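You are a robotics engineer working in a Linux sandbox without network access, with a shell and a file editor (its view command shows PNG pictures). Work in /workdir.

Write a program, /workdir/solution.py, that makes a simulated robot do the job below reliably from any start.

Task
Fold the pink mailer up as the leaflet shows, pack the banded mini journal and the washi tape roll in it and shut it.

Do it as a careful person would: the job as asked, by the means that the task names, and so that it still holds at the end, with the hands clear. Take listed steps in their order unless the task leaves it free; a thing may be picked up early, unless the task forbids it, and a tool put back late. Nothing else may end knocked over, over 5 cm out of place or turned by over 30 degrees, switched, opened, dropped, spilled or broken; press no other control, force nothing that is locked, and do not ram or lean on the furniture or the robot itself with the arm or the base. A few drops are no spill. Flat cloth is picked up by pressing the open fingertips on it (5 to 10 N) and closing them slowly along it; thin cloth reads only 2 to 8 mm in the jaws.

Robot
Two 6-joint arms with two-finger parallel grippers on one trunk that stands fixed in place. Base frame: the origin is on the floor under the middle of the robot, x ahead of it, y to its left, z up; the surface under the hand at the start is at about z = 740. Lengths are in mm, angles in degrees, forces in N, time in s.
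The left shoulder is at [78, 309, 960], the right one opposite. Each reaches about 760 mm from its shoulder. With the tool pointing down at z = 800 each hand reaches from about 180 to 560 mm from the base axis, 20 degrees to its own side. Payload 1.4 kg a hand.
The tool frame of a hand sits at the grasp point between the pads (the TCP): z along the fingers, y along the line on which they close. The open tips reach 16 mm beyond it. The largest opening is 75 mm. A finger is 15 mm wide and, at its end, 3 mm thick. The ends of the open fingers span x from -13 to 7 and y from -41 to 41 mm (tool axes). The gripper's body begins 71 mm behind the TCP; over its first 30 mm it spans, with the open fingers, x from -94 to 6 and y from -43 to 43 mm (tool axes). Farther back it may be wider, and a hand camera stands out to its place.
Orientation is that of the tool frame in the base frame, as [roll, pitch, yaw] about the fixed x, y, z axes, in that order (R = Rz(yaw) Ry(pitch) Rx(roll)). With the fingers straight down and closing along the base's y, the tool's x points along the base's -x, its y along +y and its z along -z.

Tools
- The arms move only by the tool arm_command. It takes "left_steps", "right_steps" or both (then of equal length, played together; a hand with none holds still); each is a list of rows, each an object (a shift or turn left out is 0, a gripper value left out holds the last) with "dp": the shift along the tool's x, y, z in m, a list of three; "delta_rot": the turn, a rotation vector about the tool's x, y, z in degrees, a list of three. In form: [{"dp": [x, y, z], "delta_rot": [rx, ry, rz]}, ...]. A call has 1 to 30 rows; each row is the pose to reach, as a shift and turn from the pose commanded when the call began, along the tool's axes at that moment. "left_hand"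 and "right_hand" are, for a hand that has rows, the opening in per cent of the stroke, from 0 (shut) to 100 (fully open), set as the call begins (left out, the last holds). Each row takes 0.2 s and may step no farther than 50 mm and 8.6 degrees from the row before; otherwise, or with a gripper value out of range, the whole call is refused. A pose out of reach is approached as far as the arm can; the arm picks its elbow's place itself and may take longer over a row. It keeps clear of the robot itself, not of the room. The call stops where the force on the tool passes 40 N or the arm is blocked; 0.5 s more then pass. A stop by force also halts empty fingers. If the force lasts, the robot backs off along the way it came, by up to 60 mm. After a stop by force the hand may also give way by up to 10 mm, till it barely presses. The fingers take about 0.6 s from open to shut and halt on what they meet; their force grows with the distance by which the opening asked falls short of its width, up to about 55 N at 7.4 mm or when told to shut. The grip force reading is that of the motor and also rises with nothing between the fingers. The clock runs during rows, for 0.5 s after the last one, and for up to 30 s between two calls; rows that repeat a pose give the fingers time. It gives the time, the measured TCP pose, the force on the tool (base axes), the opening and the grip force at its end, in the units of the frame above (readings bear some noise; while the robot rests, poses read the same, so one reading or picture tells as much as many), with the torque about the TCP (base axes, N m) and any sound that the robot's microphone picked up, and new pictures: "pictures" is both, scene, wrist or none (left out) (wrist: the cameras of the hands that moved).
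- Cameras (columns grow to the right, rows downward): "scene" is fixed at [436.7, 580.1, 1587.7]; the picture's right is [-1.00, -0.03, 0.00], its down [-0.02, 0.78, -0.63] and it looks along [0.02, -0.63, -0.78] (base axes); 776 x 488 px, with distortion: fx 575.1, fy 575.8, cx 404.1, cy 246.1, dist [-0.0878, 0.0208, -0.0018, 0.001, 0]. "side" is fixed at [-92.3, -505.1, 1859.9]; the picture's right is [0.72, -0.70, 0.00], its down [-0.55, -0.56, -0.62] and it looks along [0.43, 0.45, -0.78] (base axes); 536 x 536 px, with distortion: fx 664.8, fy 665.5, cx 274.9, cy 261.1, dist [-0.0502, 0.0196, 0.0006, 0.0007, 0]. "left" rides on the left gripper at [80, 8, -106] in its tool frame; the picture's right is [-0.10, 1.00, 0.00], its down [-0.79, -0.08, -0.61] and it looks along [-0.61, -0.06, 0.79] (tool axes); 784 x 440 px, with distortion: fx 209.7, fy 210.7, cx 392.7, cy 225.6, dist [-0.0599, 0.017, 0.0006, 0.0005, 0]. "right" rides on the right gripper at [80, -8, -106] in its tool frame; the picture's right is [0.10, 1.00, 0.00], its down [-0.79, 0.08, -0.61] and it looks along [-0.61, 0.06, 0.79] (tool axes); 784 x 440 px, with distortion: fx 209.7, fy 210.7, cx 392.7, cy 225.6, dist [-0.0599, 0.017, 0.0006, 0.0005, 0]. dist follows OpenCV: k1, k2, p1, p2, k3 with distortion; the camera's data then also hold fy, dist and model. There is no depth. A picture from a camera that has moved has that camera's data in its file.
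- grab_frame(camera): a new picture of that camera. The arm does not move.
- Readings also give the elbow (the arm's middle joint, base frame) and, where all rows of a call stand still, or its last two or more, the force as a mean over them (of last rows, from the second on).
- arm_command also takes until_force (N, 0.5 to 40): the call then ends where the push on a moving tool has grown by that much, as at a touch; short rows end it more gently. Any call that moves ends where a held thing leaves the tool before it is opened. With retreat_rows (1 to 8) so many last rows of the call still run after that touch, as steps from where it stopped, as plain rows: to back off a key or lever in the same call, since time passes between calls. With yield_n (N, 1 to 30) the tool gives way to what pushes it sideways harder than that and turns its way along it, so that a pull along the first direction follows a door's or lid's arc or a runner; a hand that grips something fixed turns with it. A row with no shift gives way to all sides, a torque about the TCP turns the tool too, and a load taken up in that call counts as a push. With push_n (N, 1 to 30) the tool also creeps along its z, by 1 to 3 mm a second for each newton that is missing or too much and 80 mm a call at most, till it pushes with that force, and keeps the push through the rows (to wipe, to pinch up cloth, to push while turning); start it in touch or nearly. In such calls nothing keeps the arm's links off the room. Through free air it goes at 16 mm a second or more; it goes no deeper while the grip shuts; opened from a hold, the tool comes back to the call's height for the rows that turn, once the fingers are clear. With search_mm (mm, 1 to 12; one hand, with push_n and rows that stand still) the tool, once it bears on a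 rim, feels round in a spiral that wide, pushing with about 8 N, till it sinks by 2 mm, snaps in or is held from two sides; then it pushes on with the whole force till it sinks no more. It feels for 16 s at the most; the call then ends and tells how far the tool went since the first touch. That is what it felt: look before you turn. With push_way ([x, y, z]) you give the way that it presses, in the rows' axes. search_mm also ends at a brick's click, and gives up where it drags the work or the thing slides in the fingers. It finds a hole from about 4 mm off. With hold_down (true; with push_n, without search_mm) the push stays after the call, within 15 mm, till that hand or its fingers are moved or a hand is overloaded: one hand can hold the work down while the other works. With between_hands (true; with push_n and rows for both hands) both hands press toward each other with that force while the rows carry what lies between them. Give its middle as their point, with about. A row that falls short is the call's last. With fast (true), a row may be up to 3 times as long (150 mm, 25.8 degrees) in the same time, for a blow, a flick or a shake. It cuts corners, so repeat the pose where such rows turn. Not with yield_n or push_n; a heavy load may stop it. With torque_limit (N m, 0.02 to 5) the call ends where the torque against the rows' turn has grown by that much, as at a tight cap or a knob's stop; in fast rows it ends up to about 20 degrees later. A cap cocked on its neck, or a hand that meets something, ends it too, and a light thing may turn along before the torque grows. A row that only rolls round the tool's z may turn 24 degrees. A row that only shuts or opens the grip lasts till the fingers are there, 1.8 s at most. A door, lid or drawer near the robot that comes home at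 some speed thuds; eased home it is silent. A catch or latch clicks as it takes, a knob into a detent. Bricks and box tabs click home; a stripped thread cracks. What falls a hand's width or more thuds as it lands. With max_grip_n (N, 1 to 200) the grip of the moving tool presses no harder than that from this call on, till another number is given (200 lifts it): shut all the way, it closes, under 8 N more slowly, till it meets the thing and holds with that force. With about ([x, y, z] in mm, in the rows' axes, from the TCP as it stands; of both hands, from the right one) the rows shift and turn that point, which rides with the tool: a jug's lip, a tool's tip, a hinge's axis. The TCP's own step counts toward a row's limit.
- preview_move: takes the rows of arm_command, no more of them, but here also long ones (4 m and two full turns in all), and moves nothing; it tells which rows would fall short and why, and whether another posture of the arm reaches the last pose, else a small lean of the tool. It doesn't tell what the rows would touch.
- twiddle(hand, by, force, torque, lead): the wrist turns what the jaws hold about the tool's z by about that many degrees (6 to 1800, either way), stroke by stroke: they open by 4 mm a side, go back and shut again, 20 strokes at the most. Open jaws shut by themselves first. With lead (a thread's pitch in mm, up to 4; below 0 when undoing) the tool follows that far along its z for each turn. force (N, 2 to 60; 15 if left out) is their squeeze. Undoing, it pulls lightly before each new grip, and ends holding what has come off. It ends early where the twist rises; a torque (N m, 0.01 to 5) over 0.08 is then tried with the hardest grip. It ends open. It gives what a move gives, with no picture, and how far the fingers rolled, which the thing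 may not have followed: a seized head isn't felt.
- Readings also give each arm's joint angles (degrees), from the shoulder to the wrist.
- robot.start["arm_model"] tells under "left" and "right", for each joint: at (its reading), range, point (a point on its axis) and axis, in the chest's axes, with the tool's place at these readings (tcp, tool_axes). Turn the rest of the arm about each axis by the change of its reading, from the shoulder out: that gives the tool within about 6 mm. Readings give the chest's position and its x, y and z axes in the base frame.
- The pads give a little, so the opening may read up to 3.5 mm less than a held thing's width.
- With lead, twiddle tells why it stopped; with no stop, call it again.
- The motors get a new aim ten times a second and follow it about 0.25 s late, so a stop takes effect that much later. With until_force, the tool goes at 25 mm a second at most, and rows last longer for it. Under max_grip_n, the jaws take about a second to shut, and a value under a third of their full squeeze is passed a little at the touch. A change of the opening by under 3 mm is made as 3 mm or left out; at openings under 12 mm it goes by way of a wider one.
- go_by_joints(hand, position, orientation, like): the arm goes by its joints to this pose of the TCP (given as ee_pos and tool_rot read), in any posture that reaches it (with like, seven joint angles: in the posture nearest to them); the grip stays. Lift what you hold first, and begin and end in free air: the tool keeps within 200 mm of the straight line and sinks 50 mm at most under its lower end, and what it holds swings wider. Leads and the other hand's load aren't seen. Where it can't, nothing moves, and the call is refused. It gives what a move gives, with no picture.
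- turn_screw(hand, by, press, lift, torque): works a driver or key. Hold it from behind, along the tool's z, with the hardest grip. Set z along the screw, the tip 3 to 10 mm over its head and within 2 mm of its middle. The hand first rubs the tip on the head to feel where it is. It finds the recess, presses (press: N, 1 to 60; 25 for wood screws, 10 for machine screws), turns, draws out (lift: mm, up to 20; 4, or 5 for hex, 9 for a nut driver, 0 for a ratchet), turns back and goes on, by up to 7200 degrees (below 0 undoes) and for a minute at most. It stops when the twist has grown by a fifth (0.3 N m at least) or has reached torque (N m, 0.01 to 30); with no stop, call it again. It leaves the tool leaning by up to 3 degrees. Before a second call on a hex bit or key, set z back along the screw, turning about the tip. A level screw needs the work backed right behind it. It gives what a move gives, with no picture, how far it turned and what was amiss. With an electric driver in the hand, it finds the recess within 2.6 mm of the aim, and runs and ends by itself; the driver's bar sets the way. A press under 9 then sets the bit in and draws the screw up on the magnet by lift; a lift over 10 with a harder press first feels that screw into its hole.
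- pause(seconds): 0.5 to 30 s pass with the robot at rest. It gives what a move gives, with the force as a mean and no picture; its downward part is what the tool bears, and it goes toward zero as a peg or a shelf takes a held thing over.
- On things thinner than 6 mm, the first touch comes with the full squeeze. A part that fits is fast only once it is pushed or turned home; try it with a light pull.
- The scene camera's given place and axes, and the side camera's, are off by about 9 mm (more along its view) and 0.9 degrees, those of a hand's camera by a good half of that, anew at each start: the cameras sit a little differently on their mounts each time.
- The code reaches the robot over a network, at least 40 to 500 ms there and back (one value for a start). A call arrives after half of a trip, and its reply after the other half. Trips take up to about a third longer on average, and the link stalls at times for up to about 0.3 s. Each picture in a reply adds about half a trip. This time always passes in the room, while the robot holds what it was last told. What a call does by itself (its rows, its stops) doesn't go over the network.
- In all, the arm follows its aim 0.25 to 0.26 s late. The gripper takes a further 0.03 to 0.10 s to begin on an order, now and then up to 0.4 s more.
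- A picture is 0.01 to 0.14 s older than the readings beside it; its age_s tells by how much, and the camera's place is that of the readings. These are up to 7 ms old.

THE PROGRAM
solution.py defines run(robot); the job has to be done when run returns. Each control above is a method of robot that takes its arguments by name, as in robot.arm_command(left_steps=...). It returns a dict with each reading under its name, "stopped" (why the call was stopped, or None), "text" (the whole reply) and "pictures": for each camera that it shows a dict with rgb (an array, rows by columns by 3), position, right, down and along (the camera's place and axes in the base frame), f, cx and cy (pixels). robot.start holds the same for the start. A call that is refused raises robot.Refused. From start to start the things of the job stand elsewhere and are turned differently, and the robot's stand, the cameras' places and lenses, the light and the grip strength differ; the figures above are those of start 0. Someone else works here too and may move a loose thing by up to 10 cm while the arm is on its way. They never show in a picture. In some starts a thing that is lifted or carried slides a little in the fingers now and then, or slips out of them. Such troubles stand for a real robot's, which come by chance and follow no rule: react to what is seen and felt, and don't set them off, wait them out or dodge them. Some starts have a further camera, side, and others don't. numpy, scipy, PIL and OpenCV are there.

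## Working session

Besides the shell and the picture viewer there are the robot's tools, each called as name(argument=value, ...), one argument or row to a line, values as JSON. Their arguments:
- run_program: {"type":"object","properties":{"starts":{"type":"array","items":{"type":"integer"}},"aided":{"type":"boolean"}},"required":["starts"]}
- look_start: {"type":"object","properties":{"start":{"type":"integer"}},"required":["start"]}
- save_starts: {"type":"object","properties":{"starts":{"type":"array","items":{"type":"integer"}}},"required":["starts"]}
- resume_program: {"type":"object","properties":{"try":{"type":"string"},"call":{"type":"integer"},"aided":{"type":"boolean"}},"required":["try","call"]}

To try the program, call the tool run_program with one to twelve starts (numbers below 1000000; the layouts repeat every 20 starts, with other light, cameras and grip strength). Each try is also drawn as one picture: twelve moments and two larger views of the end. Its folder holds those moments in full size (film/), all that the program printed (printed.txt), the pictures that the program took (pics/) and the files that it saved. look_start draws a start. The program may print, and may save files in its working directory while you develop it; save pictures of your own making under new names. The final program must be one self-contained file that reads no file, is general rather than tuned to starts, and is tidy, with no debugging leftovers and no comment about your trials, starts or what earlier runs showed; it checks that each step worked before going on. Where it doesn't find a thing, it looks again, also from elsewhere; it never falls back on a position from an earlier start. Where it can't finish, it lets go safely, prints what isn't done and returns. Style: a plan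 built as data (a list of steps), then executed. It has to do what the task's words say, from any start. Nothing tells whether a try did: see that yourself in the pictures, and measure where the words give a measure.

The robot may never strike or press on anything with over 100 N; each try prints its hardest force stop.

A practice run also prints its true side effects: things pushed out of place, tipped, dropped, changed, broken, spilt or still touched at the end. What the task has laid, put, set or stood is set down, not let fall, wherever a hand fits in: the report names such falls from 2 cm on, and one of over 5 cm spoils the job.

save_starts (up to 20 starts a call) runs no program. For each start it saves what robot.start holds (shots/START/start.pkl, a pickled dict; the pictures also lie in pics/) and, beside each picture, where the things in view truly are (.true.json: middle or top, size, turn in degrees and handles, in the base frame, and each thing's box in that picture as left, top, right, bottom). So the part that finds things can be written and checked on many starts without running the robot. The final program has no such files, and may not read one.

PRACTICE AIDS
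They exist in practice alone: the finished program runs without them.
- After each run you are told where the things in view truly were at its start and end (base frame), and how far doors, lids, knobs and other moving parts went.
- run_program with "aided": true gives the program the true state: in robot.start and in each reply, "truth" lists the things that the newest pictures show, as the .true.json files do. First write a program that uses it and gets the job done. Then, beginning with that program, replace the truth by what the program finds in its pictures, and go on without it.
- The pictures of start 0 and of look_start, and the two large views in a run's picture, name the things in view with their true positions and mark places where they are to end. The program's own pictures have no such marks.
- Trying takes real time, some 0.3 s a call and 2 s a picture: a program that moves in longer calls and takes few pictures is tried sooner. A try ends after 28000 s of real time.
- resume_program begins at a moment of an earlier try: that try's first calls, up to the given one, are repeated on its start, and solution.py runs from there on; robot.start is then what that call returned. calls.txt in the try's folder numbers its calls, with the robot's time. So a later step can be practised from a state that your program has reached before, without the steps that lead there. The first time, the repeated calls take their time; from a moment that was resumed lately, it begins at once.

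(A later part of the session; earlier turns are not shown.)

```bash
cd /workdir; cat src/b_model.py src/d_skills.py src/dev.py
```

```text
# ---------------------------------------------------------------- the mailer
# Its frame: origin in the middle of the floor, x to the right, y toward the lid.
# A panel's frame: x along its crease, y away from it, z out of its inner face.

CARD = 2.1


def crease(x, y, heading):
    return shift(x, y) @ rot(z=heading - 90)


def mirrored(half):
    return half + [(-x, y) for x, y in half[::-1]]


def panel_table():
    """name: (parent, crease in the parent's frame, outline)"""
    ear = [(3.5, 0), (3.5, 45), (6.5, 48), (39.5, 48), (54.5, 22), (56, 0)]
    wing = [(3.5, 0), (6.5, 13), (16.5, 28), (32.5, 41), (45.5, 49.5), (75.5, 49.5), (92.5, 0)]
    table = {
        'floor': (None, shift(z=CARD / 2), mirrored([(88.3, -51.5), (88.3, 51.5)])),
        'front': ('floor', crease(0, -51.5, -90), mirrored([(85, 0), (85, 57.5), (10, 57.5), (7, 50.5), (2, 47.7)])),
        'back': ('floor', crease(0, 51.5, 90), mirrored([(85, 0), (85, 58)])),
        'lid': ('back', crease(0, 58, 90), mirrored([(77, 0), (77, 100)])),
        'flap': ('lid', crease(0, 100, 90), mirrored([(73, 0), (73, 31.5), (70.3, 41.5), (63, 48.8), (53, 51.5)]))}
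    for side, s in SIDE.items():
        out = 90 - 90 * s
        table.update({
            side + ' front ear': ('front', crease(-85 * s, 0, 180 - out), [(s * x, y) for x, y in ear]),
            side + ' back ear': ('back', crease(85 * s, 0, out), [(-s * x, y) for x, y in ear]),
            side + ' wing': ('lid', crease(77 * s, 0, out), [(-s * x, y) for x, y in wing]),
            side + ' outer': ('floor', crease(88.3 * s, 0, out), mirrored([(53, 0), (53, 57.9)])),
            side + ' top': (side + ' outer', crease(0, 57.9, 90), mirrored([(49, 0), (49, 6.9)])),
            side + ' inner': (side + ' top', crease(0, 6.9, 90), mirrored([(49, 0), (45.5, 56.9), (8.5, 56.9), (8.5, 59.9)]))})
    return table


PANELS = panel_table()
CREASES = [name for name in PANELS if name != 'floor']


def dots_on(outline, step=7):
    outline = np.array(outline, np.float32)
    grid = np.mgrid[-90:91:step, -52:101:step].reshape(2, -1).T
    inside = [p for p in grid if cv2.pointPolygonTest(outline, (float(p[0]), float(p[1])), False) > 0]
    rim = [p for a, b in zip(outline, np.roll(outline, 1, 0)) for p in np.linspace(a, b, 2 + int(np.linalg.norm(b - a) / step))]
    dots = np.array(inside + rim)
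    return np.c_[dots, np.zeros(len(dots))]


CORNERS = {name: np.c_[outline, np.zeros(len(outline))] for name, (_, _, outline) in PANELS.items()}
DOTS = {name: dots_on(outline) for name, (_, _, outline) in PANELS.items()}


class Mailer:
    """Where the mailer lies and how far each crease is folded."""

    def __init__(self, frame, angles=None):
        self.frame = frame
        self.angles = dict(angles or dict.fromkeys(CREASES, 0.0))

    def folded(self, changes):
        return Mailer(self.frame, {**self.angles, **changes})

    def placed(self, x, y, yaw, pitch=0, roll=0, lift=0):
        """The same mailer at a stance: its lowest corner is lift above the table."""
        box = Mailer(rot(z=yaw) @ rot(y=roll) @ rot(x=pitch), self.angles)
        box.frame = shift(x, y, TABLE + CARD / 2 + lift - box.corners()[:, 2].min()) @ box.frame
        return box

    def stance(self):
        pitch, roll, yaw = Rotation.from_matrix(self.frame[:3, :3]).as_euler('xyz', degrees=True)
        return np.array([*self.frame[:2, 3], yaw, pitch, roll, self.corners()[:, 2].min() - TABLE - CARD / 2])

    def toward(self, other, share):
        angles = {name: angle + share * (other.angles[name] - angle) for name, angle in self.angles.items()}
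        return Mailer(self.frame, angles).placed(*self.stance() + share * (other.stance() - self.stance()))

    def hinge(self, name):
        """The frame that a panel would have with its own crease flat."""
        parent, place, _ = PANELS[name]
        return (self.frame if parent is None else self.panel(parent)) @ place

    def panel(self, name):
        return self.hinge(name) @ rot(x=self.angles.get(name, 0))

    def panels(self):
        frames = {None: self.frame}
        for name, (parent, place, _) in PANELS.items():
            frames[name] = frames[parent] @ place @ rot(x=self.angles.get(name, 0))
        return frames

    def dots(self, table=DOTS):
        frames = self.panels()
        return np.vstack([apply(frames[name], table[name]) for name in PANELS])

    def corners(self):
        return self.dots(CORNERS)


def upright(angle, lean, camera):
    """Tool turn in a crease's frame: the fingers lie in the plane at angle about the crease, the wrist
    leans toward the camera's side by lean, and that side is +x or -x."""
    T = np.eye(4)
    T[:3, 2] = -camera * sin(lean), -cos(lean), 0
    T[:3, 0] = camera * cos(lean), -sin(lean), 0
    T[:3, 1] = np.cross(T[:3, 2], T[:3, 0])
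    return rot(x=angle) @ T


def tip_at(point, turn, across=0.0):
    """Tool pose with a fingertip, across off the tool's middle, at point."""
    return shift(*point) @ turn @ shift(*-(TIP + [0, across, 0]))


def polar(along, radius, angle):
    return np.array([along, radius * cos(angle), radius * sin(angle)])


# ---------------------------------------------------------------- handling the card

TRAIL = 100


def leaning(hand, heading, lean, spin=0):
    """Tool turn in the mailer's frame: the wrist leans to the front (heading 0) or to the hand's own side (90);
    the camera is on that side, turned further by spin."""
    return rot(z=heading * SIDE[hand]) @ rot(x=lean) @ rot(z=90 + spin * SIDE[hand]) @ DOWN


def back_off(T, distance):
    return T @ shift(z=-distance)


def down(force):
    return np.array([0, 0, -force])


def flap_grip(side, lean, ahead=25, depth=20):
    """A grip on a side's inner wall, ahead of its middle, with the camera to the front."""
    return side + ' inner', tip_at((SIDE[side] * ahead, 56.9 - depth, 0), upright(0, lean, SIDE[side]))


def ear_grip(side, wall, lean, height=32, depth=20):
    """A grip on an ear, from its free end, with the camera toward the wall's foot."""
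    top = SIDE[side] * (1 if wall == 'front' else -1)
    return '%s %s ear' % (side, wall), tip_at((top * height, 48 - depth, 0), upright(0, -lean, -top))


def wing_grip(side, lean=70):
    """A grip on a wing, from above, with the camera over the lid."""
    top = -SIDE[side]
    return side + ' wing', tip_at((top * 56, 22, 0), upright(0, lean, top))


class Job:
    def __init__(self, robot):
        self.rig = Rig(robot)
        self.box = None
        self.grips = {}

    def reach(self, hand, pose, width=None):
        self.rig.travel({hand: pose}, self.box.dots(), width)

    def go(self, hand, *waypoints, **options):
        return self.rig.move({hand: list(waypoints)}, **options)

    def view_pose(self, hand):
        s = SIDE[hand]
        return on_table(*place_of(self.box.frame)) @ tip_at((190 * s, -20, 150), rot(y=10 * s) @ rot(z=90) @ DOWN)

    def park(self, *hands):
        for hand in hands:
            self.reach(hand, self.view_pose(hand))

    def regrip(self):
        """Note anew how the hands hold the mailer, as it is now known to stand."""
        self.grips = {hand: (name, inv(self.box.panel(name)) @ self.rig[hand].aim) for hand, (name, _) in self.grips.items()}

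    def bring(self, *goals, press=0, speed=110, spin=30):
        """Take the mailer through these states with the hands that hold it."""
        paths = {hand: [] for hand in self.grips}
        for goal in goals:
            ends = [gap(self.box.panel(name) @ grip, goal.panel(name) @ grip) for name, grip in self.grips.values()]
            count = 1 + int(max(max(np.linalg.norm(step[:3]) / 40, np.linalg.norm(step[3:]) / 11) for step in ends))
            for share in np.linspace(0, 1, count + 1)[1:]:
                state = self.box.toward(goal, share)
                for hand, (name, grip) in self.grips.items():
                    paths[hand].append(pushing(state.panel(name) @ grip, down(press)))
            self.box = goal
        return self.rig.move(paths, speed=speed, spin=spin)

    def bite(self, hand, name, grip, width, skew=0, run_up=45):
        """Come in along a panel, or askew to it, and close the jaws on it."""
        bitten = self.box.folded({name: self.box.angles[name] + skew})
        T = bitten.panel(name) @ grip
        opened = shift(*self.box.panel(name)[:3, 2] * -37 * sin(skew)) @ T
        self.reach(hand, back_off(opened, run_up), width)
        self.rig.settle(hand)
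        self.go(hand, opened, speed=50)
        self.peek('in', hand)  #dev
        self.go(hand, opened, T, width=0, max_grip_n=200, dwell=3, speed=40)
        self.box, self.grips[hand] = bitten, (name, grip)
        self.peek('bitten', hand)  #dev

    def let_go(self, hand, width=30, distance=45):
        T = self.rig[hand].aim
        self.go(hand, T, T, back_off(T, distance), width=width, speed=70)
        self.grips.pop(hand, None)

    def hold(self, hand, x, y, heading=45, lean=35, spin=0, force=20, brace=(0, 0)):
        """Pin the floor down with the shut fingers; the wrist leans to the front (heading 0) or to its side (90)."""
        def pose(height):
            return self.box.frame @ tip_at((x, y, CARD + height), leaning(hand, heading, lean, spin))

        self.reach(hand, pose(45), 0)
        self.go(hand, pose(10), speed=70)
        self.rig.settle(hand, 2)
        self.go(hand, pose(-2), self.bearing_down(hand, pose(0), force, brace), speed=14)
        self.peek('hold', hand)  #dev

    def bearing_down(self, hand, T, force, brace=(0, 0)):
        """A waypoint that presses down; far out, where the arm is soft, it leans outward a little."""
        outward = T[:3, 3] - [60, -300 * SIDE[hand], T[2, 3]]
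        for slant in np.arange(0, 0.21, 0.04):
            push = self.box.frame[:3, :3] @ (*brace, -force) + outward / np.linalg.norm(outward) * slant * force
            trail = np.linalg.norm(gap(T, self.rig[hand].order(*pushing(T, push)))[:3])
            if trail < TRAIL:
                break
        return pushing(T, push * min(1, TRAIL / trail))

    def unhold(self, hand):
        T = self.rig[hand].aim
        self.go(hand, shift(z=3) @ T, shift(z=60) @ T, speed=70)

    def flap_angle(self, side):
        return self.box.angles[side + ' top'] + self.box.angles[side + ' inner']

    def scoop(self, hand, lean=18, width=44, ahead=25):
        """Take hold of a flat side flap: one pad bears against its edge, lifts it and slides in under it."""
        s, radius, start = SIDE[hand], 60.4, self.flap_angle(hand)
        C = Mailer(self.box.frame).hinge(hand + ' inner') @ shift(y=-3.5)

        def finger(point, force=(0, 0, 0), slope=83, width=width):
            pad = TIP - [0, s * width / 2, 0]
            turn = rot(z=-s * np.interp(slope, [55, 75], [0, 12])) @ upright(slope, lean, s)
            return pushing(C @ tip_at(point, turn, pad[1]), C[:3, :3] @ force, pad)

        def bearing(angle, slope, sunk, thrust, width=width):
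            spring = 1.2 + 130 * np.radians(min(angle, 11 + 0.45 * angle)) / radius
            force = polar(0, spring if thrust else 1, angle + 90) - polar(0, thrust, angle)
            return finger(polar(s * ahead, radius, angle) - polar(0, sunk, slope), force, slope, width)

        edge = polar(s * ahead, radius, 0) - (0, 0, 2)
        self.reach(hand, finger(edge + (0, 6, 37))[0], width)
        self.go(hand, finger(edge + (0, 6, 10)), speed=50)
        self.rig.settle(hand, 1)
        self.go(hand, finger(edge + (0, 6, -1)), finger(edge + (0, 6, 0), down(4)),
                finger(edge, (0, -4.4, -4)), finger(edge, (0, -11, -4)), speed=14)
        free = self.rig[hand].lag.copy()
        self.go(hand, bearing(9, 83, 2, 8), bearing(18, 80, 2, 8), bearing(26, 72, 2, 8), speed=40)
        for row in ((30, 56, 4, 7), (36, 48, 12, 5), (44, 48, 20, 2), (50, 52, 22, 0)):
            self.peek('scoop', hand)  #dev
            self.rig.learn_lag(hand, 0.5)
            self.go(hand, bearing(*row), speed=50)
        self.peek('scooped', hand)  #dev
        self.rig.learn_lag(hand, 0.7)
        self.go(hand, bearing(50, 52, 22, 0, 22), width=22)
        self.box = self.box.folded({hand + ' top': 26, hand + ' inner': 26})
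        name, grip = self.grips[hand] = flap_grip(hand, lean, ahead)
        self.go(hand, self.box.panel(name) @ grip, width=0, max_grip_n=200, dwell=3)
        self.peek('bitten', hand)  #dev
        self.rig[hand].lag = free
        assert self.rig[hand].width > 1

    def poke_ear(self, hand, wall, radius=33, height=12, goal=170, force=1.5):
        """Sweep an ear round its upright crease with the shut fingers."""
        s, t, name = SIDE[hand], 1 if wall == 'back' else -1, '%s %s ear' % (hand, wall)
        turns = {'back': ((95, 40, 30), (42, 42, 42), (-97, -80, -85)), 'front': ((78, 80, 105), (44, 42, 35), (5 * s - 5, -35, -75))}[wall]
        C, arm = self.box.hinge(name), self.rig[hand]

        def finger(angle, radius=radius, force=0):
            point = apply(C, polar(-s * t * height, radius, angle) - polar(0, 5, angle + 90))
            point[2] = max(point[2], TABLE + 12)
            turn = rot(z=place_of(self.box.frame)[2]) @ leaning(hand, *[np.interp(angle, [20, 115, 165], pair) for pair in turns])
            return pushing(tip_at(point, turn) @ shift(x=4), C[:3, :3] @ polar(0, force, angle + 90))

        self.reach(hand, back_off(finger(-40, 50)[0], 40), 0)
        self.go(hand, finger(-40, 50), speed=60)
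        self.rig.settle(hand, 2)
        free = arm.lag.copy()
        for angle in (0, 20, 40, 60, 85, 110, 135, 155, goal):
            self.go(hand, finger(angle, force=force), speed=60)
            p = apply(inv(C) @ arm.pose, TIP - [4, 0, 0]); angle in (20, 135, goal) and self.peek('a%.0f h%.0f r%.0f a%.0f' % (angle, abs(p[0]), np.hypot(*p[1:]), np.degrees(np.arctan2(p[2], p[1]))), hand)  #dev
            self.rig.learn_lag(hand, 0.6)
        self.rig.wait(15)
        arm.lag = free
        self.go(hand, *[finger(a) for a in (140, 110, 85, 65)], finger(50, 45), back_off(finger(45, 55)[0], 40), speed=70)
        self.box = self.box.folded({name: 90})

    def raise_flap(self, hand):
        """Break the three creases of a side flap, leading it by its inner wall."""
        def flap(foot, bend):
            return self.box.folded({hand + ' outer': foot, hand + ' top': bend / 2, hand + ' inner': bend / 2})

        free = self.rig[hand].lag.copy()
        for foot, bend in ((2, 88), (62, 30)):
            self.bring(flap(foot, bend))
            self.rig.settle(hand, 3)
            self.peek('raised', hand)  #dev
        self.rig[hand].lag = free
        self.bring(flap(30, 38))
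        self.let_go(hand)

    def roll_flap(self, hand, lean=30, ahead=12):
        """Push a raised side flap over the ears with one finger while the other backs it, then squeeze its tab home."""
        s, C, arm = SIDE[hand], self.box.hinge(hand + ' outer'), self.rig[hand]

        def jaws(out, up, slope, width, force=(0, 0)):
            pad = TIP + [0, s * width / 2, 0]
            T = C @ tip_at((s * ahead, out, up), upright(slope, lean, s), pad[1])
            return pushing(T, C[:3, :3] @ (0, *force), pad)

        self.reach(hand, jaws(105, 60, 55, 48)[0], 48)
        self.rig.settle(hand, 2)
        free = arm.lag.copy()
        for points, width in (([(72, 55, 55, 48), (50, 66, 52, 48, (-1, 0)), (20, 74, 48, 48, (-2, 0))], 48),
                              ([(-8, 76, 45, 48, (-2, 0)), (-29, 70, 45, 48, (-2, -1))], 48),
                              ([(-39, 61, 60, 48, (-1, -3))], 48), ([(-43, 51, 70, 48, (0, -3))], 48), ([(-44, 41, 75, 48, (0, -3))], 48),
                              ([(-33, 30, 80, 36, (0, -3))], 36), ([(-21, 25, 86, 24, (0, -2))], 24), ([(-8, 25, 90, 9, (0, -2))] * 4, 0)):
            self.go(hand, *[jaws(*p) for p in points], speed=50, width=width, max_grip_n=25)
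            self.peek('roll', hand)  #dev
            self.rig.learn_lag(hand, 0.5)
        self.box = self.box.folded({hand + part: 90 for part in (' outer', ' top', ' inner', ' front ear', ' back ear')})

    def stay(self, hand, back=89):
        """Hold the back wall upright, and the mailer down, by a wing."""
        name, grip = wing_grip(hand)
        upright_box = self.box.folded({'back': back})
        T = upright_box.panel(name) @ grip
        opened = shift(*apply(self.box.panel(name) @ grip, TIP) - apply(T, TIP)) @ T
        self.reach(hand, back_off(opened, 55), 55)
        self.rig.settle(hand)
        self.go(hand, opened, speed=60)
        self.peek('in', hand)  #dev
        self.go(hand, opened, width=0, max_grip_n=200, dwell=4)
        self.peek('bitten', hand)  #dev
        self.go(hand, T, speed=40)
        self.rig.settle(hand)
        self.go(hand, pushing(T, down(8)), speed=30)
        self.box, self.grips[hand] = upright_box, (name, grip)
        self.peek('stay', hand)  #dev


# ---------------------------------------------------------------- development only
import pickle, os
np.set_printoptions(precision=1, suppress=True, linewidth=200)
ERR0=pickle.load(open('/workdir/err0.pkl','rb'))
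def things(r):
    t=r.get('truth')
    if isinstance(t,dict): t=t.get('things',t)
    return {x['name']:x for x in t or []}
def tname(n):
    return 'pink mailer '+{'front':'front wall','back':'back wall','lid':'lid','flap':'tuck flap'}.get(n,n.replace('wing','lid wing').replace('outer','outer wall').replace('inner','inner wall').replace('top','wall top'))
def short(n): return ''.join(w[0] for w in n.split()) if ' ' in n else n
def true_box(t,box):
    from scipy.optimize import least_squares
    known=[n for n in CREASES if tname(n) in t]; ang={n:t[tname(n)]['now'] if n in known else box.angles[n] for n in CREASES}
    free=[n for n in CREASES if n not in known]
    def make(x): return Mailer(nudged(box.frame,x[:6]),{**ang,**{n:ang[n]+v for n,v in zip(free,x[6:])}})
    def res(x):
        M=make(x); P=M.panels(); r=[0.02*x]
        if 'pink mailer' in t: r.append(apply(M.frame,[0,0,1.5])-t['pink mailer']['centre'])
        for n in known:
            c=t[tname(n)]; H=P[n]; p=np.array(c['pivot'])-H[:3,3]-1.5*M.frame[:3,2]; ax=np.array(c['axis'])
            r+=[(p@H[:3,1:3])*0.7,60*np.cross(ax,H[:3,0])]
        return np.concatenate(r)
    return make(least_squares(res,np.zeros(6+len(free)),diff_step=None,x_scale=1).x),known
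class Spy:
    """counts calls, logs replies"""
    Refused=Exception
    def __init__(s,robot,n=0): s.r=robot; s.n=n; s.start=robot.start; s.log=[]; s.Refused=robot.Refused
    def __getattr__(s,k):
        def f(**a):
            r=getattr(s.r,k)(**a); s.n+=1; s.log.append((s.n,k,r))
            if r.get('stopped'): print(s.n,'STOP',r['stopped'][:70])
            for l in r['text'].split('\n'):
                if 'out of reach' in l or 'sound' in l or 'heard' in l: print(s.n,'!!',l[:150])
            return r
        return f
class DevJob(Job):
    def __init__(s,robot,state=None):
        Job.__init__(s,Spy(robot))
        if state:
            d=pickle.load(open('/workdir/runs/%s/st_%d.pkl'%state,'rb')); s.rig.robot.n=state[1]
            for h in HANDS: s.rig[h].__dict__.update(d[h])
            s.box=Mailer(d['frame'],d['angles']); s.__dict__.update(d['more'])
            for h in HANDS:
                if 'errors' not in d[h]:
                    a=s.rig[h]; q=inverse(h,a.aim)[0]-a.zero; a.calibrate(ERR0[h]); a.aim=a.place(q,a.push)
        else:
            t=things(robot.start)['pink mailer']; s.box=Mailer(on_table(*t['centre'][:2],t['yaw']))
            for h in HANDS: s.rig[h].calibrate(ERR0[h]); s.rig[h].aim=s.rig[h].pose
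    def mark(s,tag=''):
        n=s.rig.robot.n; d={h:s.rig[h].__dict__ for h in HANDS}
        d.update(frame=s.box.frame,angles=s.box.angles,more={k:v for k,v in s.__dict__.items() if k not in ('rig','box','seen','truth')})
        pickle.dump(d,open('st_%d.pkl'%n,'wb')); print('MARK',n,tag)
    def peek(s,tag='',hand=None,cam='scene',update=False,all=None):
        t={}
        for c in cam.split(): t.update(things(s.rig.robot.grab_frame(camera=c)))
        M,known=true_box(t,s.box); o=['%s%s%.0f'%(short(n),'=' if n in known else '~',M.angles[n]) for n in (all or CREASES) if all or abs(M.angles[n]-s.box.angles[n])>=2.5]
        d=gap(np.eye(4),inv(s.box.frame)@M.frame); s.seen=M; s.truth=t
        if np.abs(d).max()>=1.5: o.append('moved %s'%d.round().astype(int))
        if update: s.box=M
        for h in (hand or '').split():
            a=s.rig[h]; R=s.box.frame[:3,:3].T
            o.append('| err %s F %s w %.1f'%(R@(apply(a.pose,TIP)-apply(a.aim,TIP)),R@a.force,a.width))
        print(s.rig.robot.n,tag,' '.join(o))
    def show(s): print('   ',s.box.stance().round().astype(int),' '.join('%s=%.0f'%(short(n),a) for n,a in s.box.angles.items() if abs(a)>2))
    def look(s,*a,cam='scene',**k): s.peek('look',cam=cam,update=True); s.regrip()
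    def dump(s): pickle.dump(s.rig.robot.log,open('log.pkl','wb'))
def play(robot,steps,state=None,first=None,last=None):
    j=DevJob(robot,state); names=[n for n,_ in steps]
    i0=names.index(first) if first else 0; i1=names.index(last)+1 if last else len(steps)
    for n,f in steps[i0:i1]:
        f(j); j.look(); j.mark(n); j.show()
```

```bash
cd /workdir; for f in e20.py e26.py e27.py e28.py go.sh mk.sh ol.py o1.py; do echo "#### $f"; cat $f; done
```

```text
#### e20.py
def s_flick(j): j.flick('left'); j.unhold('right'); j.park('right')
def s_handle(j):
    j.take_flap('left',12); assert j.rig['left'].width>1
    j.bring(j.box.placed(360,220,-98,35))
def s_back(j):
    j.bite('right',*ear_grip('right','back',20),55,18); assert j.rig['right'].width>1
    j.bring(j.box.folded({'back':160,'right back ear':-8}).placed(357,130,-98,5,-7,86)); j.peek('twisted','right',cam='scene right')
    j.rig.wait(30)
    j.bring(j.box.folded({'back':86,'right back ear':0}).placed(360,220,-98,35)); j.let_go('right')
def s_tilt(j): j.bring(j.box.placed(365,222,-80,0,0,15)); j.peek('level'); j.bring(j.box.placed(368,225,-62,-33))
def s_front(j):
    j.bite('right',*ear_grip('right','front',40),55,8); assert j.rig['right'].width>1
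    j.bring(j.box.folded({'front':160,'right front ear':-8}).placed(340,115,-101,20,5,115)); j.peek('twisted','right')
    j.rig.wait(30); j.rig.wait(30)
    B=j.box.folded({'front':86,'right front ear':0})
    j.bring(B.placed(355,200,-93,0,0,30),B.placed(355,200,-93)); j.let_go('right')
def s_press(j): j.bring(j.box,press=7); j.press_front('right')
def s_ears1(j):
    j.let_go('left'); j.look(); j.hold('left',-30,-21,45,35,force=18); j.look()
    j.poke_ear('right','back'); j.look(); j.poke_ear('right','front')
def s_ears2(j):
    j.unhold('left'); j.park('left','right'); j.look()
    j.hold('right',30,-21,45,35,force=14); j.look()
    j.poke_ear('left','front'); j.look(); j.box=j.box.folded({'back':85}); j.poke_ear('left','back')
def s_stay(j,h): j.unhold(h); j.park(h); j.look(); j.stay(h)
STEPS=[('flick',s_flick),('handle',s_handle),('back',s_back),('tilt',s_tilt),('front',s_front),('press',s_press),('ears1',s_ears1),('ears2',s_ears2),
 ]
#### e26.py
def ang(j,tag,h='right',who=None):
    j.peek(tag,who or h,cam='scene',all=('front','back',h+' outer',h+' top',h+' inner',h+' front ear',h+' back ear'))
def s_top(j):
    h='right'; name,grip=j.grips[h]=flap_grip(h,18)
    def bent(foot,top,inner,thrust,lift=0):
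        b=j.box.folded({h+' outer':foot,h+' top':top,h+' inner':inner}); T=b.panel(name)@grip
        return pushing(T,b.panel(h+' outer')[:3,:3]@(0,-thrust,lift),apply(inv(T),b.panel(name)[:3,3]))
    j.go(h,bent(0,26,24,0,-4),bent(0,30,24,6,-4),bent(0,40,22,10,-4),speed=40); ang(j,'down'); assert j.seen.angles[h+' outer']<10
    j.go(h,*[bent(0,*r,10,-4) for r in [(52,18),(64,14),(76,11),(88,8),(94,6)]],speed=50); j.rig.wait(10); ang(j,'top'); assert j.seen.angles[h+' top']>75
    j.go(h,bent(2,82,8,0,0),bent(12,70,8,0,4),bent(26,57,8,0,4),bent(44,45,6,0,3),speed=50); j.rig.learn_lag(h,0.5); ang(j,'raised')
    j.go(h,bent(24,46,9,0),speed=50); j.rig[h].lag*=0; j.let_go(h)
def flap_tools(j,h='right',lean=30,ahead=12):
    s=SIDE[h]; C=j.box.hinge(h+' outer')
    def jaws(A,slope,width,force=(0,0)):
        pad=TIP+[0,s*width/2,0]; T=C@tip_at((s*ahead,*A),upright(slope,np.interp(slope,[25,60],[8,lean]),s),pad[1]); return pushing(T,C[:3,:3]@(0,*force),pad)
    def pinch(ro,rt,ri,d,e,f=0,off=0):
        A=(polar(0,57.9,ro)+polar(0,6.9,ro+rt)+polar(0,d,ro+rt+ri)+polar(0,1.5,ro+rt+ri-90))[1:]
        B=(polar(0,57.9-e,ro)+polar(0,1.5,ro-90))[1:]; v=B-A; w=np.linalg.norm(v)
        return jaws(A+(off,0),90+np.degrees(np.arctan2(v[1],v[0])),w,polar(0,f,ro+90)[1:]),w
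    return jaws,pinch
def s_poke(j):
    h='right'; jaws,pinch=flap_tools(j); ro=j.box.angles[h+' outer']
    def at(a,r=47,f=0,off=0): return jaws((polar(0,r,a)+polar(0,5,a-90))[1:]+(off,0),np.interp(a,[20,90],[28,55]),0,polar(0,f,a+90)[1:])
    j.reach(h,back_off(at(ro-3,off=25)[0],30),0); j.go(h,at(ro-3,off=25),speed=60); j.rig.settle(h,1.5)
    j.go(h,at(ro-3),at(30,f=3),at(45,f=4),at(60,f=4),speed=50); ang(j,'60'); assert j.seen.angles[h+' outer']>35; j.rig.learn_lag(h,0.5)
    j.go(h,at(75,f=3),at(89,f=3),speed=50); ang(j,'89'); j.rig.learn_lag(h,0.7); j.go(h,at(89,f=3)); j.rig.wait(10); ang(j,'89')
    j.rig[h].lag*=0; j.go(h,at(70),at(50),at(40,off=25),speed=60)
def s_roll(j):
    h='right'; jaws,pinch=flap_tools(j); ro=j.box.angles[h+' outer']
    P,w=pinch(55,80,15,40,20,off=45); print('w',w)
    j.reach(h,P[0],w); j.rig.settle(h,1.5); ang(j,'ready')
    for rows in ([(55,80,15,40,20,1,20),(57,80,15,40,20,1)],[(70,80,15,40,20,2)],[(80,80,15,40,20,2),(88,80,15,40,20,2)]):
        j.go(h,*[pinch(*r)[0] for r in rows],speed=50); ang(j,str(rows[-1])); j.rig.learn_lag(h,0.5)
    for rt,ri,d,e in ((80,28,37,22),(80,42,34,24),(80,56,32,25),(80,70,30,26),(80,85,29,27),(80,100,28,28)):
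        P,w=pinch(89,rt,ri,d,e,2)
        j.go(h,P,speed=30,width=w-1 if ri<100 else 0,max_grip_n=10,dwell=2 if ri<100 else 5); ang(j,'%d %d w%.0f'%(rt,ri,w)); j.rig.learn_lag(h,0.4)
STEPS=[('top',s_top),('poke',s_poke),('roll',s_roll)]
#### e27.py
exec(open('/workdir/e26.py').read())
def s_hold(j):
    j.let_go('left'); j.look(); j.hold('left',-30,-21,45,35,force=17,brace=(3,0))
def s_rfe(j): j.poke_ear('right','front',goal=135)
def s_rbe(j): j.poke_ear('right','back',goal=146)
def s_scoop(j): j.scoop('right')
def s_roll(j):
    h='right'; jaws,pinch=flap_tools(j); ro=j.box.angles[h+' outer']
    P,w=pinch(55,70,14,42,20,off=45)
    j.reach(h,P[0],w); j.rig.settle(h,1.5)
    for rows in ([(55,70,14,42,20,1,20),(57,70,14,42,20,1),(70,70,14,42,20,1)],[(80,70,14,42,20,1),(86,70,16,41,20,1)]):
        j.go(h,*[pinch(*r)[0] for r in rows],speed=50); ang(j,str(rows[-1])); j.rig.learn_lag(h,0.5)
    for rt,ri,d,e in ((68,34,39,22),(66,52,36,24),(64,70,34,25),(62,86,32,26),(60,102,31,27),(60,120,31,27)):
        P,w=pinch(88,rt,ri,d,e,1.5)
        j.go(h,P,speed=30,width=w-1 if ri<120 else 0,max_grip_n=25 if ri<120 else 8,dwell=2 if ri<120 else 5); ang(j,'%d %d w%.0f'%(rt,ri,w)); j.rig.learn_lag(h,0.4)
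STEPS=[('hold',s_hold),('rbe',s_rbe),('rfe',s_rfe),('scoop',s_scoop),('top',s_top),('poke',s_poke),('roll',s_roll)]
#### e28.py
exec(open('/workdir/e26.py').read())
def pusher(j,h,name,crease,p,turn):
    def at(a,f=0,off=4):
        b=j.box.folded({crease:a}); P=b.panel(name); T=tip_at(apply(P,(*p,-off)),rot(z=place_of(b.frame)[2])@leaning(h,*turn)); return pushing(T,P[:3,2]*f)
    return at
def s_back(j):
    h='right'; jaws,pinch=flap_tools(j); j.rig[h].lag*=0.3
    j.go(h,pinch(88,58,110,28,24,1)[0],speed=30); ang(j,'eased')
    j.unhold('left'); ang(j,'unheld'); at=pusher(j,'left','lid','back',(-98,70),(95,25,-105)); a=j.box.angles['back']
    j.reach('left',at(a-2,off=22)[0],0); j.rig.settle('left',2)
    j.go('left',at(a),at(78,1),speed=40); ang(j,'78',who='left')
    j.go('left',at(90,1.5),speed=40); ang(j,'90',who='left'); j.rig.learn_lag('left',0.7); j.go('left',at(92,1.5),speed=40); ang(j,'92',who='left')
    j.go(h,pinch(89,62,118,28,26,0)[0],width=0,max_grip_n=30,dwell=5); ang(j,'30N')
    j.rig['left'].lag*=0; j.go('left',at(75,off=15),shift(z=30)@at(66,off=25)[0],speed=40); ang(j,'off')
def s_front(j):
    h='right'; jaws,pinch=flap_tools(j); at=pusher(j,'left','front','front',(35,45),(60,30,-160)); a=j.box.angles['front']
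    j.reach('left',at(a-2,off=20)[0],0); j.rig.settle('left',2)
    j.go('left',at(a),at(84,4),speed=30); ang(j,'84',who='left')
    j.go('left',at(90,7),speed=30); ang(j,'90',who='left')
    j.go('left',at(92,10),speed=30); ang(j,'92',who='left')
    T=pinch(89,75,105,28,28,0)[0][0]
    j.go(h,T,width=0,max_grip_n=8,dwell=5); ang(j,'8N')
    j.go(h,pushing(shift(z=-4)@T,down(13)),speed=15,dwell=3); ang(j,'down')
    j.go(h,pushing(shift(z=-4)@T,down(13)),width=0,max_grip_n=200,dwell=5); ang(j,'55N')
STEPS=[('back',s_back),('front',s_front)]
#### go.sh
#!/bin/sh
# go.sh eN.py TRY CALL first [last]
cd /workdir; cat $1 > e.py
if [ "$2" = "-" ]; then st=None; else st="('$2',$3)"; fi
echo "def run(robot): play(robot,STEPS,$st,'$4'${5:+,'$5'})" >> e.py; ./mk.sh e.py
#### mk.sh
#!/bin/sh
cd /workdir; cat src/a_core.py src/b_model.py src/d_skills.py src/dev.py $1 > solution.py; python3 -c "import solution"
#### ol.py
import pickle,time,itertools
for _f in ('a_core','b_model','d_skills'): exec(open('/workdir/src/%s.py'%_f).read())
np.set_printoptions(precision=1, suppress=True, linewidth=200)
def state(run,n):
    d=pickle.load(open('/workdir/runs/%s/st_%d.pkl'%(run,n),'rb')); return Mailer(d['frame'],d['angles']),d
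NM=list(PANELS); DT=[]
for n in NM:
    m=np.ones((420,400),np.uint8); cv2.fillPoly(m,[np.round(CORNERS[n][:,:2]+200).astype(np.int32)],0); DT.append(cv2.distanceTransform(m,cv2.DIST_L2,5))
DT=np.array(DT)
def dist(F,P):
    L=np.einsum('kji,knj->kni',F[:,:3,:3],P[None]-F[:,None,:3,3]); c=np.clip(np.round(L[...,:2]+200),0,399).astype(int)
    return np.hypot(DT[np.arange(len(F))[:,None],c[...,1],c[...,0]],L[...,2]).min(0)-1.5
def fine(width):
    b=[]
    for z in np.arange(14,-34,-3.):
        back=np.interp(-z,[-14,-7,0,11,22,33],[-2,-11,-20,-35,-50,-98]); r=np.interp(-z,[-14,-7,0,11,22,33],[3,4,5,8,12,15])/2
        for x in np.linspace(back+r,7-r,2+int((7-back)/5)): b+=[(x,s*(width/2+r),z-r+2,r) for s in (-1,1)]
    return np.array(b)
def room(hand,T,F,width=0,other=None,skip=0):
    q=inverse(hand,T)[0]; b=arm_shape(hand,q,width); f=fine(width); f[:,:3]=apply(T,f[:,:3]); c=np.vstack([b,f]); c=c[np.linalg.norm(c[:,:3]-apply(T,TIP),axis=1)>skip]
    r=[(dist(F,c[:,:3])-c[:,3]).min(),(c[:,2]-c[:,3]-TABLE).min(),leeway(hand,[T])]
    if other is not None: r.append((np.linalg.norm(b[:,None,:3]-other[:,:3],axis=2)-other[:,3]-b[:,3:]).min())
    return np.array(r)
def frames(b): P=b.panels(); return np.array([P[n] for n in NM])
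def search(hand,cases,other=None,width=0,H=range(-30,181,15),L=range(0,81,10),S=range(-180,180,20),top=4,wts=(1,1,0.7,0.3),skip=0):
    trees=[frames(b) for b,_ in cases]; out=[]
    for h,l,s in itertools.product(H,L,S):
        Ts=[tip_at(p,rot(z=place_of(b.frame)[2])@leaning(hand,h,l,s)) for b,p in cases]
        if leeway(hand,Ts)<2: continue
        r=np.min([room(hand,T,t,width,other,skip) for T,t in zip(Ts,trees)],0); out.append(((r*wts[:len(r)]).min(),(h,l,s),r))
    out.sort(key=lambda x:-x[0])
    for o in out[:top]: print('  %.1f'%o[0],o[1],o[2])
#### o1.py
from ol import *
B,d=state('077_start0',163); other=arm_shape('right',inverse('right',d['right']['aim'])[0],15)
def on(name,crease,p,angles): return [(b,apply(b.panel(name),p)) for b in [B.folded({crease:a}) for a in angles]]
print('front'); search('left',on('front','front',(35,45,-12),(76,92)),other)
print('back wall'); search('left',on('back','back',(-72,45,-12),(66,92)),other)
print('lid'); search('left',on('lid','back',(-60,60,-12),(66,92)),other)
print('wing'); search('left',on('lid','back',(-105,70,-12),(66,92)),other)
print('flap'); search('left',on('flap','back',(-50,38,-12),(66,92)),other)
print('ear'); search('left',on('back','back',(-100,40,-12),(66,92)),other)
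```

View /workdir/start0/pics/000_scene.png

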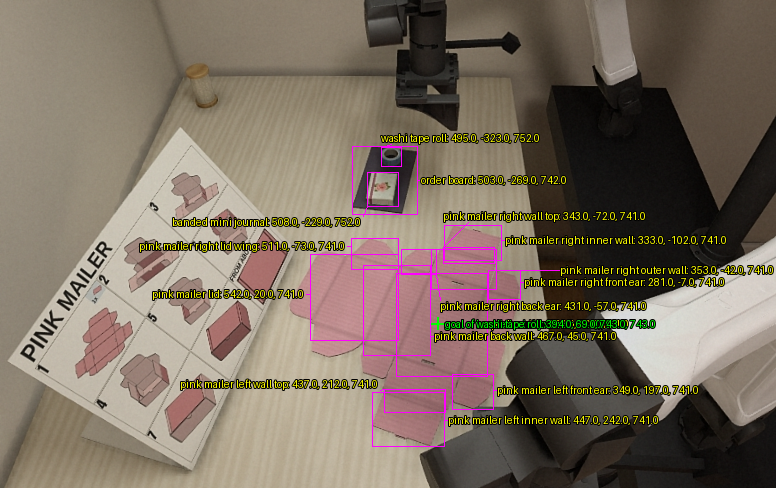

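```bash
cd /workdir; ls runs | tail -15; ls runs/077_start0 runs/077_start0/film; cat runs/077_start0/printed.txt | tail -50
```

```text
065_start0
066_start0
067_start0
068_start0
069_start0
070_start0
070_start13
071_start0
072_start0
073_start0
074_start0
075_start0
076_start0
077_start0
078_start0
runs/077_start0:
calls.txt
film
film.png
pics
printed.txt
solution.py
st_102.pkl
st_120.pkl
st_130.pkl
st_142.pkl
st_163.pkl

runs/077_start0/film:
00_196s.png
01_245s.png
02_267s.png
03_290s.png
04_307s.png
05_315s.png
06_337s.png
07_354s.png
08_377s.png
09_383s.png
10_390s.png
11_393s.png
90 a20 h17 r26 a12 rfe=45 | err [-7.9 -2.2  4.9] F [ 3.2 -5.   1.6] w 0.0
96 a135 h10 r30 a125 rfe=135 | err [ 2.5 -1.6 -2.7] F [ 6.1 -4.8  1.9] w 0.0
99 a135 h10 r32 a132 rfe=139 | err [-1.5 -2.4 -2.9] F [-2.6  2.8 -1.9] w 0.0
102 look rfe=80
MARK 102 rfe
    [361 203 -92   0   0  -1] front=77 back=66 lfe=-4 lbe=-10 li=44 rfe=80 rbe=83
108 scoop rt=9 ri=8 | err [ 3.4 -1.  -5.6] F [ 4.4  1.9 -2.1] w 44.9
110 scoop ro=5 rt=14 ri=13 | err [-6.5 -2.7 -1.8] F [ 2.9  0.8 -0.3] w 44.7
112 scoop ro=10 rt=12 ri=12 | err [-1.5 -2.6  3.2] F [ 2.3 -0.4  1.4] w 44.4
114 scoop ro=8 rt=12 ri=12 | err [ 8.  -3.1 -3.9] F [ 3.9 -0.9  2.4] w 44.4
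116 scooped ro=6 rt=12 ri=12 | err [13.9 -2.5 -9.2] F [ 4.7 -2.2  1.2] w 44.4
119 bitten ro=18 rt=18 ri=15 | err [-9.7  6.7  8.5] F [-1.   0.2 -0.3] w 2.0
120 look ro=18 rt=18 ri=15
MARK 120 scoop
    [361 202 -92   0   0  -1] front=77 back=66 lfe=-4 lbe=-10 li=44 rfe=80 rbe=83 ro=18 rt=18 ri=15
122 down front=77 back=66 ro=10 rt=32 ri=19 rfe=80 rbe=83 moved [ 3 -2  0  0  0  0] | err [-3.3  2.4 -1.9] F [ 9.8 -1.2  2.6] w 2.0
125 top front=77 back=66 ro=3 rt=93 ri=5 rfe=80 rbe=83 moved [ 2 -2  0  0  0  0] | err [ 5.3  2.4 -7.8] F [12.  -0.3  2.5] w 2.3
127 raised front=77 back=66 ro=62 rt=30 ri=1 rfe=81 rbe=83 moved [ 2 -2  0  0  0 -1] | err [-8.7  1.1 -1.3] F [ 3.6 -1.5 -3.1] w 2.0
130 look ro=29 rt=43 ri=6 moved [ 2 -2  0  0  0 -1]
MARK 130 top
    [358 200 -93   0   0  -1] front=77 back=66 lfe=-4 lbe=-10 li=44 rfe=80 rbe=83 ro=29 rt=43 ri=6
135 60 front=77 back=66 ro=79 rt=44 ri=6 rfe=86 rbe=84 | err [-13.9   3.2  12.6] F [ 1.9 -1.5 -2.4] w 0.0
137 89 front=77 back=66 ro=90 rt=44 ri=6 rfe=90 rbe=91 | err [-2.5  2.   1.5] F [ 3.9 -0.6 -1. ] w 0.0
140 89 front=77 back=66 ro=90 rt=44 ri=6 rfe=90 rbe=91 | err [-2.3  1.6  1.3] F [2.  0.9 0.4] w 0.0
142 look ro=51
MARK 142 poke
    [358 200 -93   0   0  -1] front=77 back=66 lfe=-4 lbe=-10 li=44 rfe=80 rbe=83 ro=51 rt=44 ri=6
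148 (70, 70, 14, 42, 20, 1) front=77 back=66 ro=77 rt=66 ri=8 rfe=86 rbe=83 | err [-1.6  0.5  1.8] F [ 0.3 -0.3 -1.4] w 57.4
150 (86, 70, 16, 41, 20, 1) front=77 back=66 ro=86 rt=71 ri=11 rfe=88 rbe=88 | err [0.2 0.5 3. ] F [ 2.2 -0.8 -0.7] w 57.4
152 68 34 w50 front=77 back=66 ro=89 rt=72 ri=21 rfe=93 rbe=95 | err [0.9 0.6 5.7] F [ 2.6 -0.5  1.4] w 48.7
154 66 52 w42 front=78 back=66 ro=91 rt=71 ri=31 rfe=100 rbe=101 | err [-0.9  0.7  7.8] F [ 4.3 -1.   1.6] w 40.6
156 64 70 w34 front=78 back=67 ro=94 rt=66 ri=49 rfe=108 rbe=105 | err [-2.9  0.8  9.8] F [ 2.8 -1.1  4.1] w 32.8
158 62 86 w26 front=78 back=67 ro=93 rt=57 ri=74 rfe=104 rbe=100 | err [-3.1  0.7 10.5] F [ 2.4 -2.6  7.3] w 25.8
160 60 102 w19 front=78 back=67 ro=91 rt=56 ri=94 rfe=94 rbe=94 | err [-1.   1.  10.6] F [ 5.1 -2.3  7.9] w 18.3
162 60 120 w9 front=78 back=66 ro=91 rt=55 ri=100 rfe=93 rbe=93 | err [-4.8  1.7 10.6] F [ 5.2 -1.7  7.7] w 17.7
163 look rfe=93 rbe=93 ro=91 rt=54 ri=100
MARK 163 roll
    [358 200 -93   0   0  -1] front=78 back=66 lfe=-4 lbe=-10 li=44 rfe=93 rbe=93 ro=91 rt=54 ri=100
```

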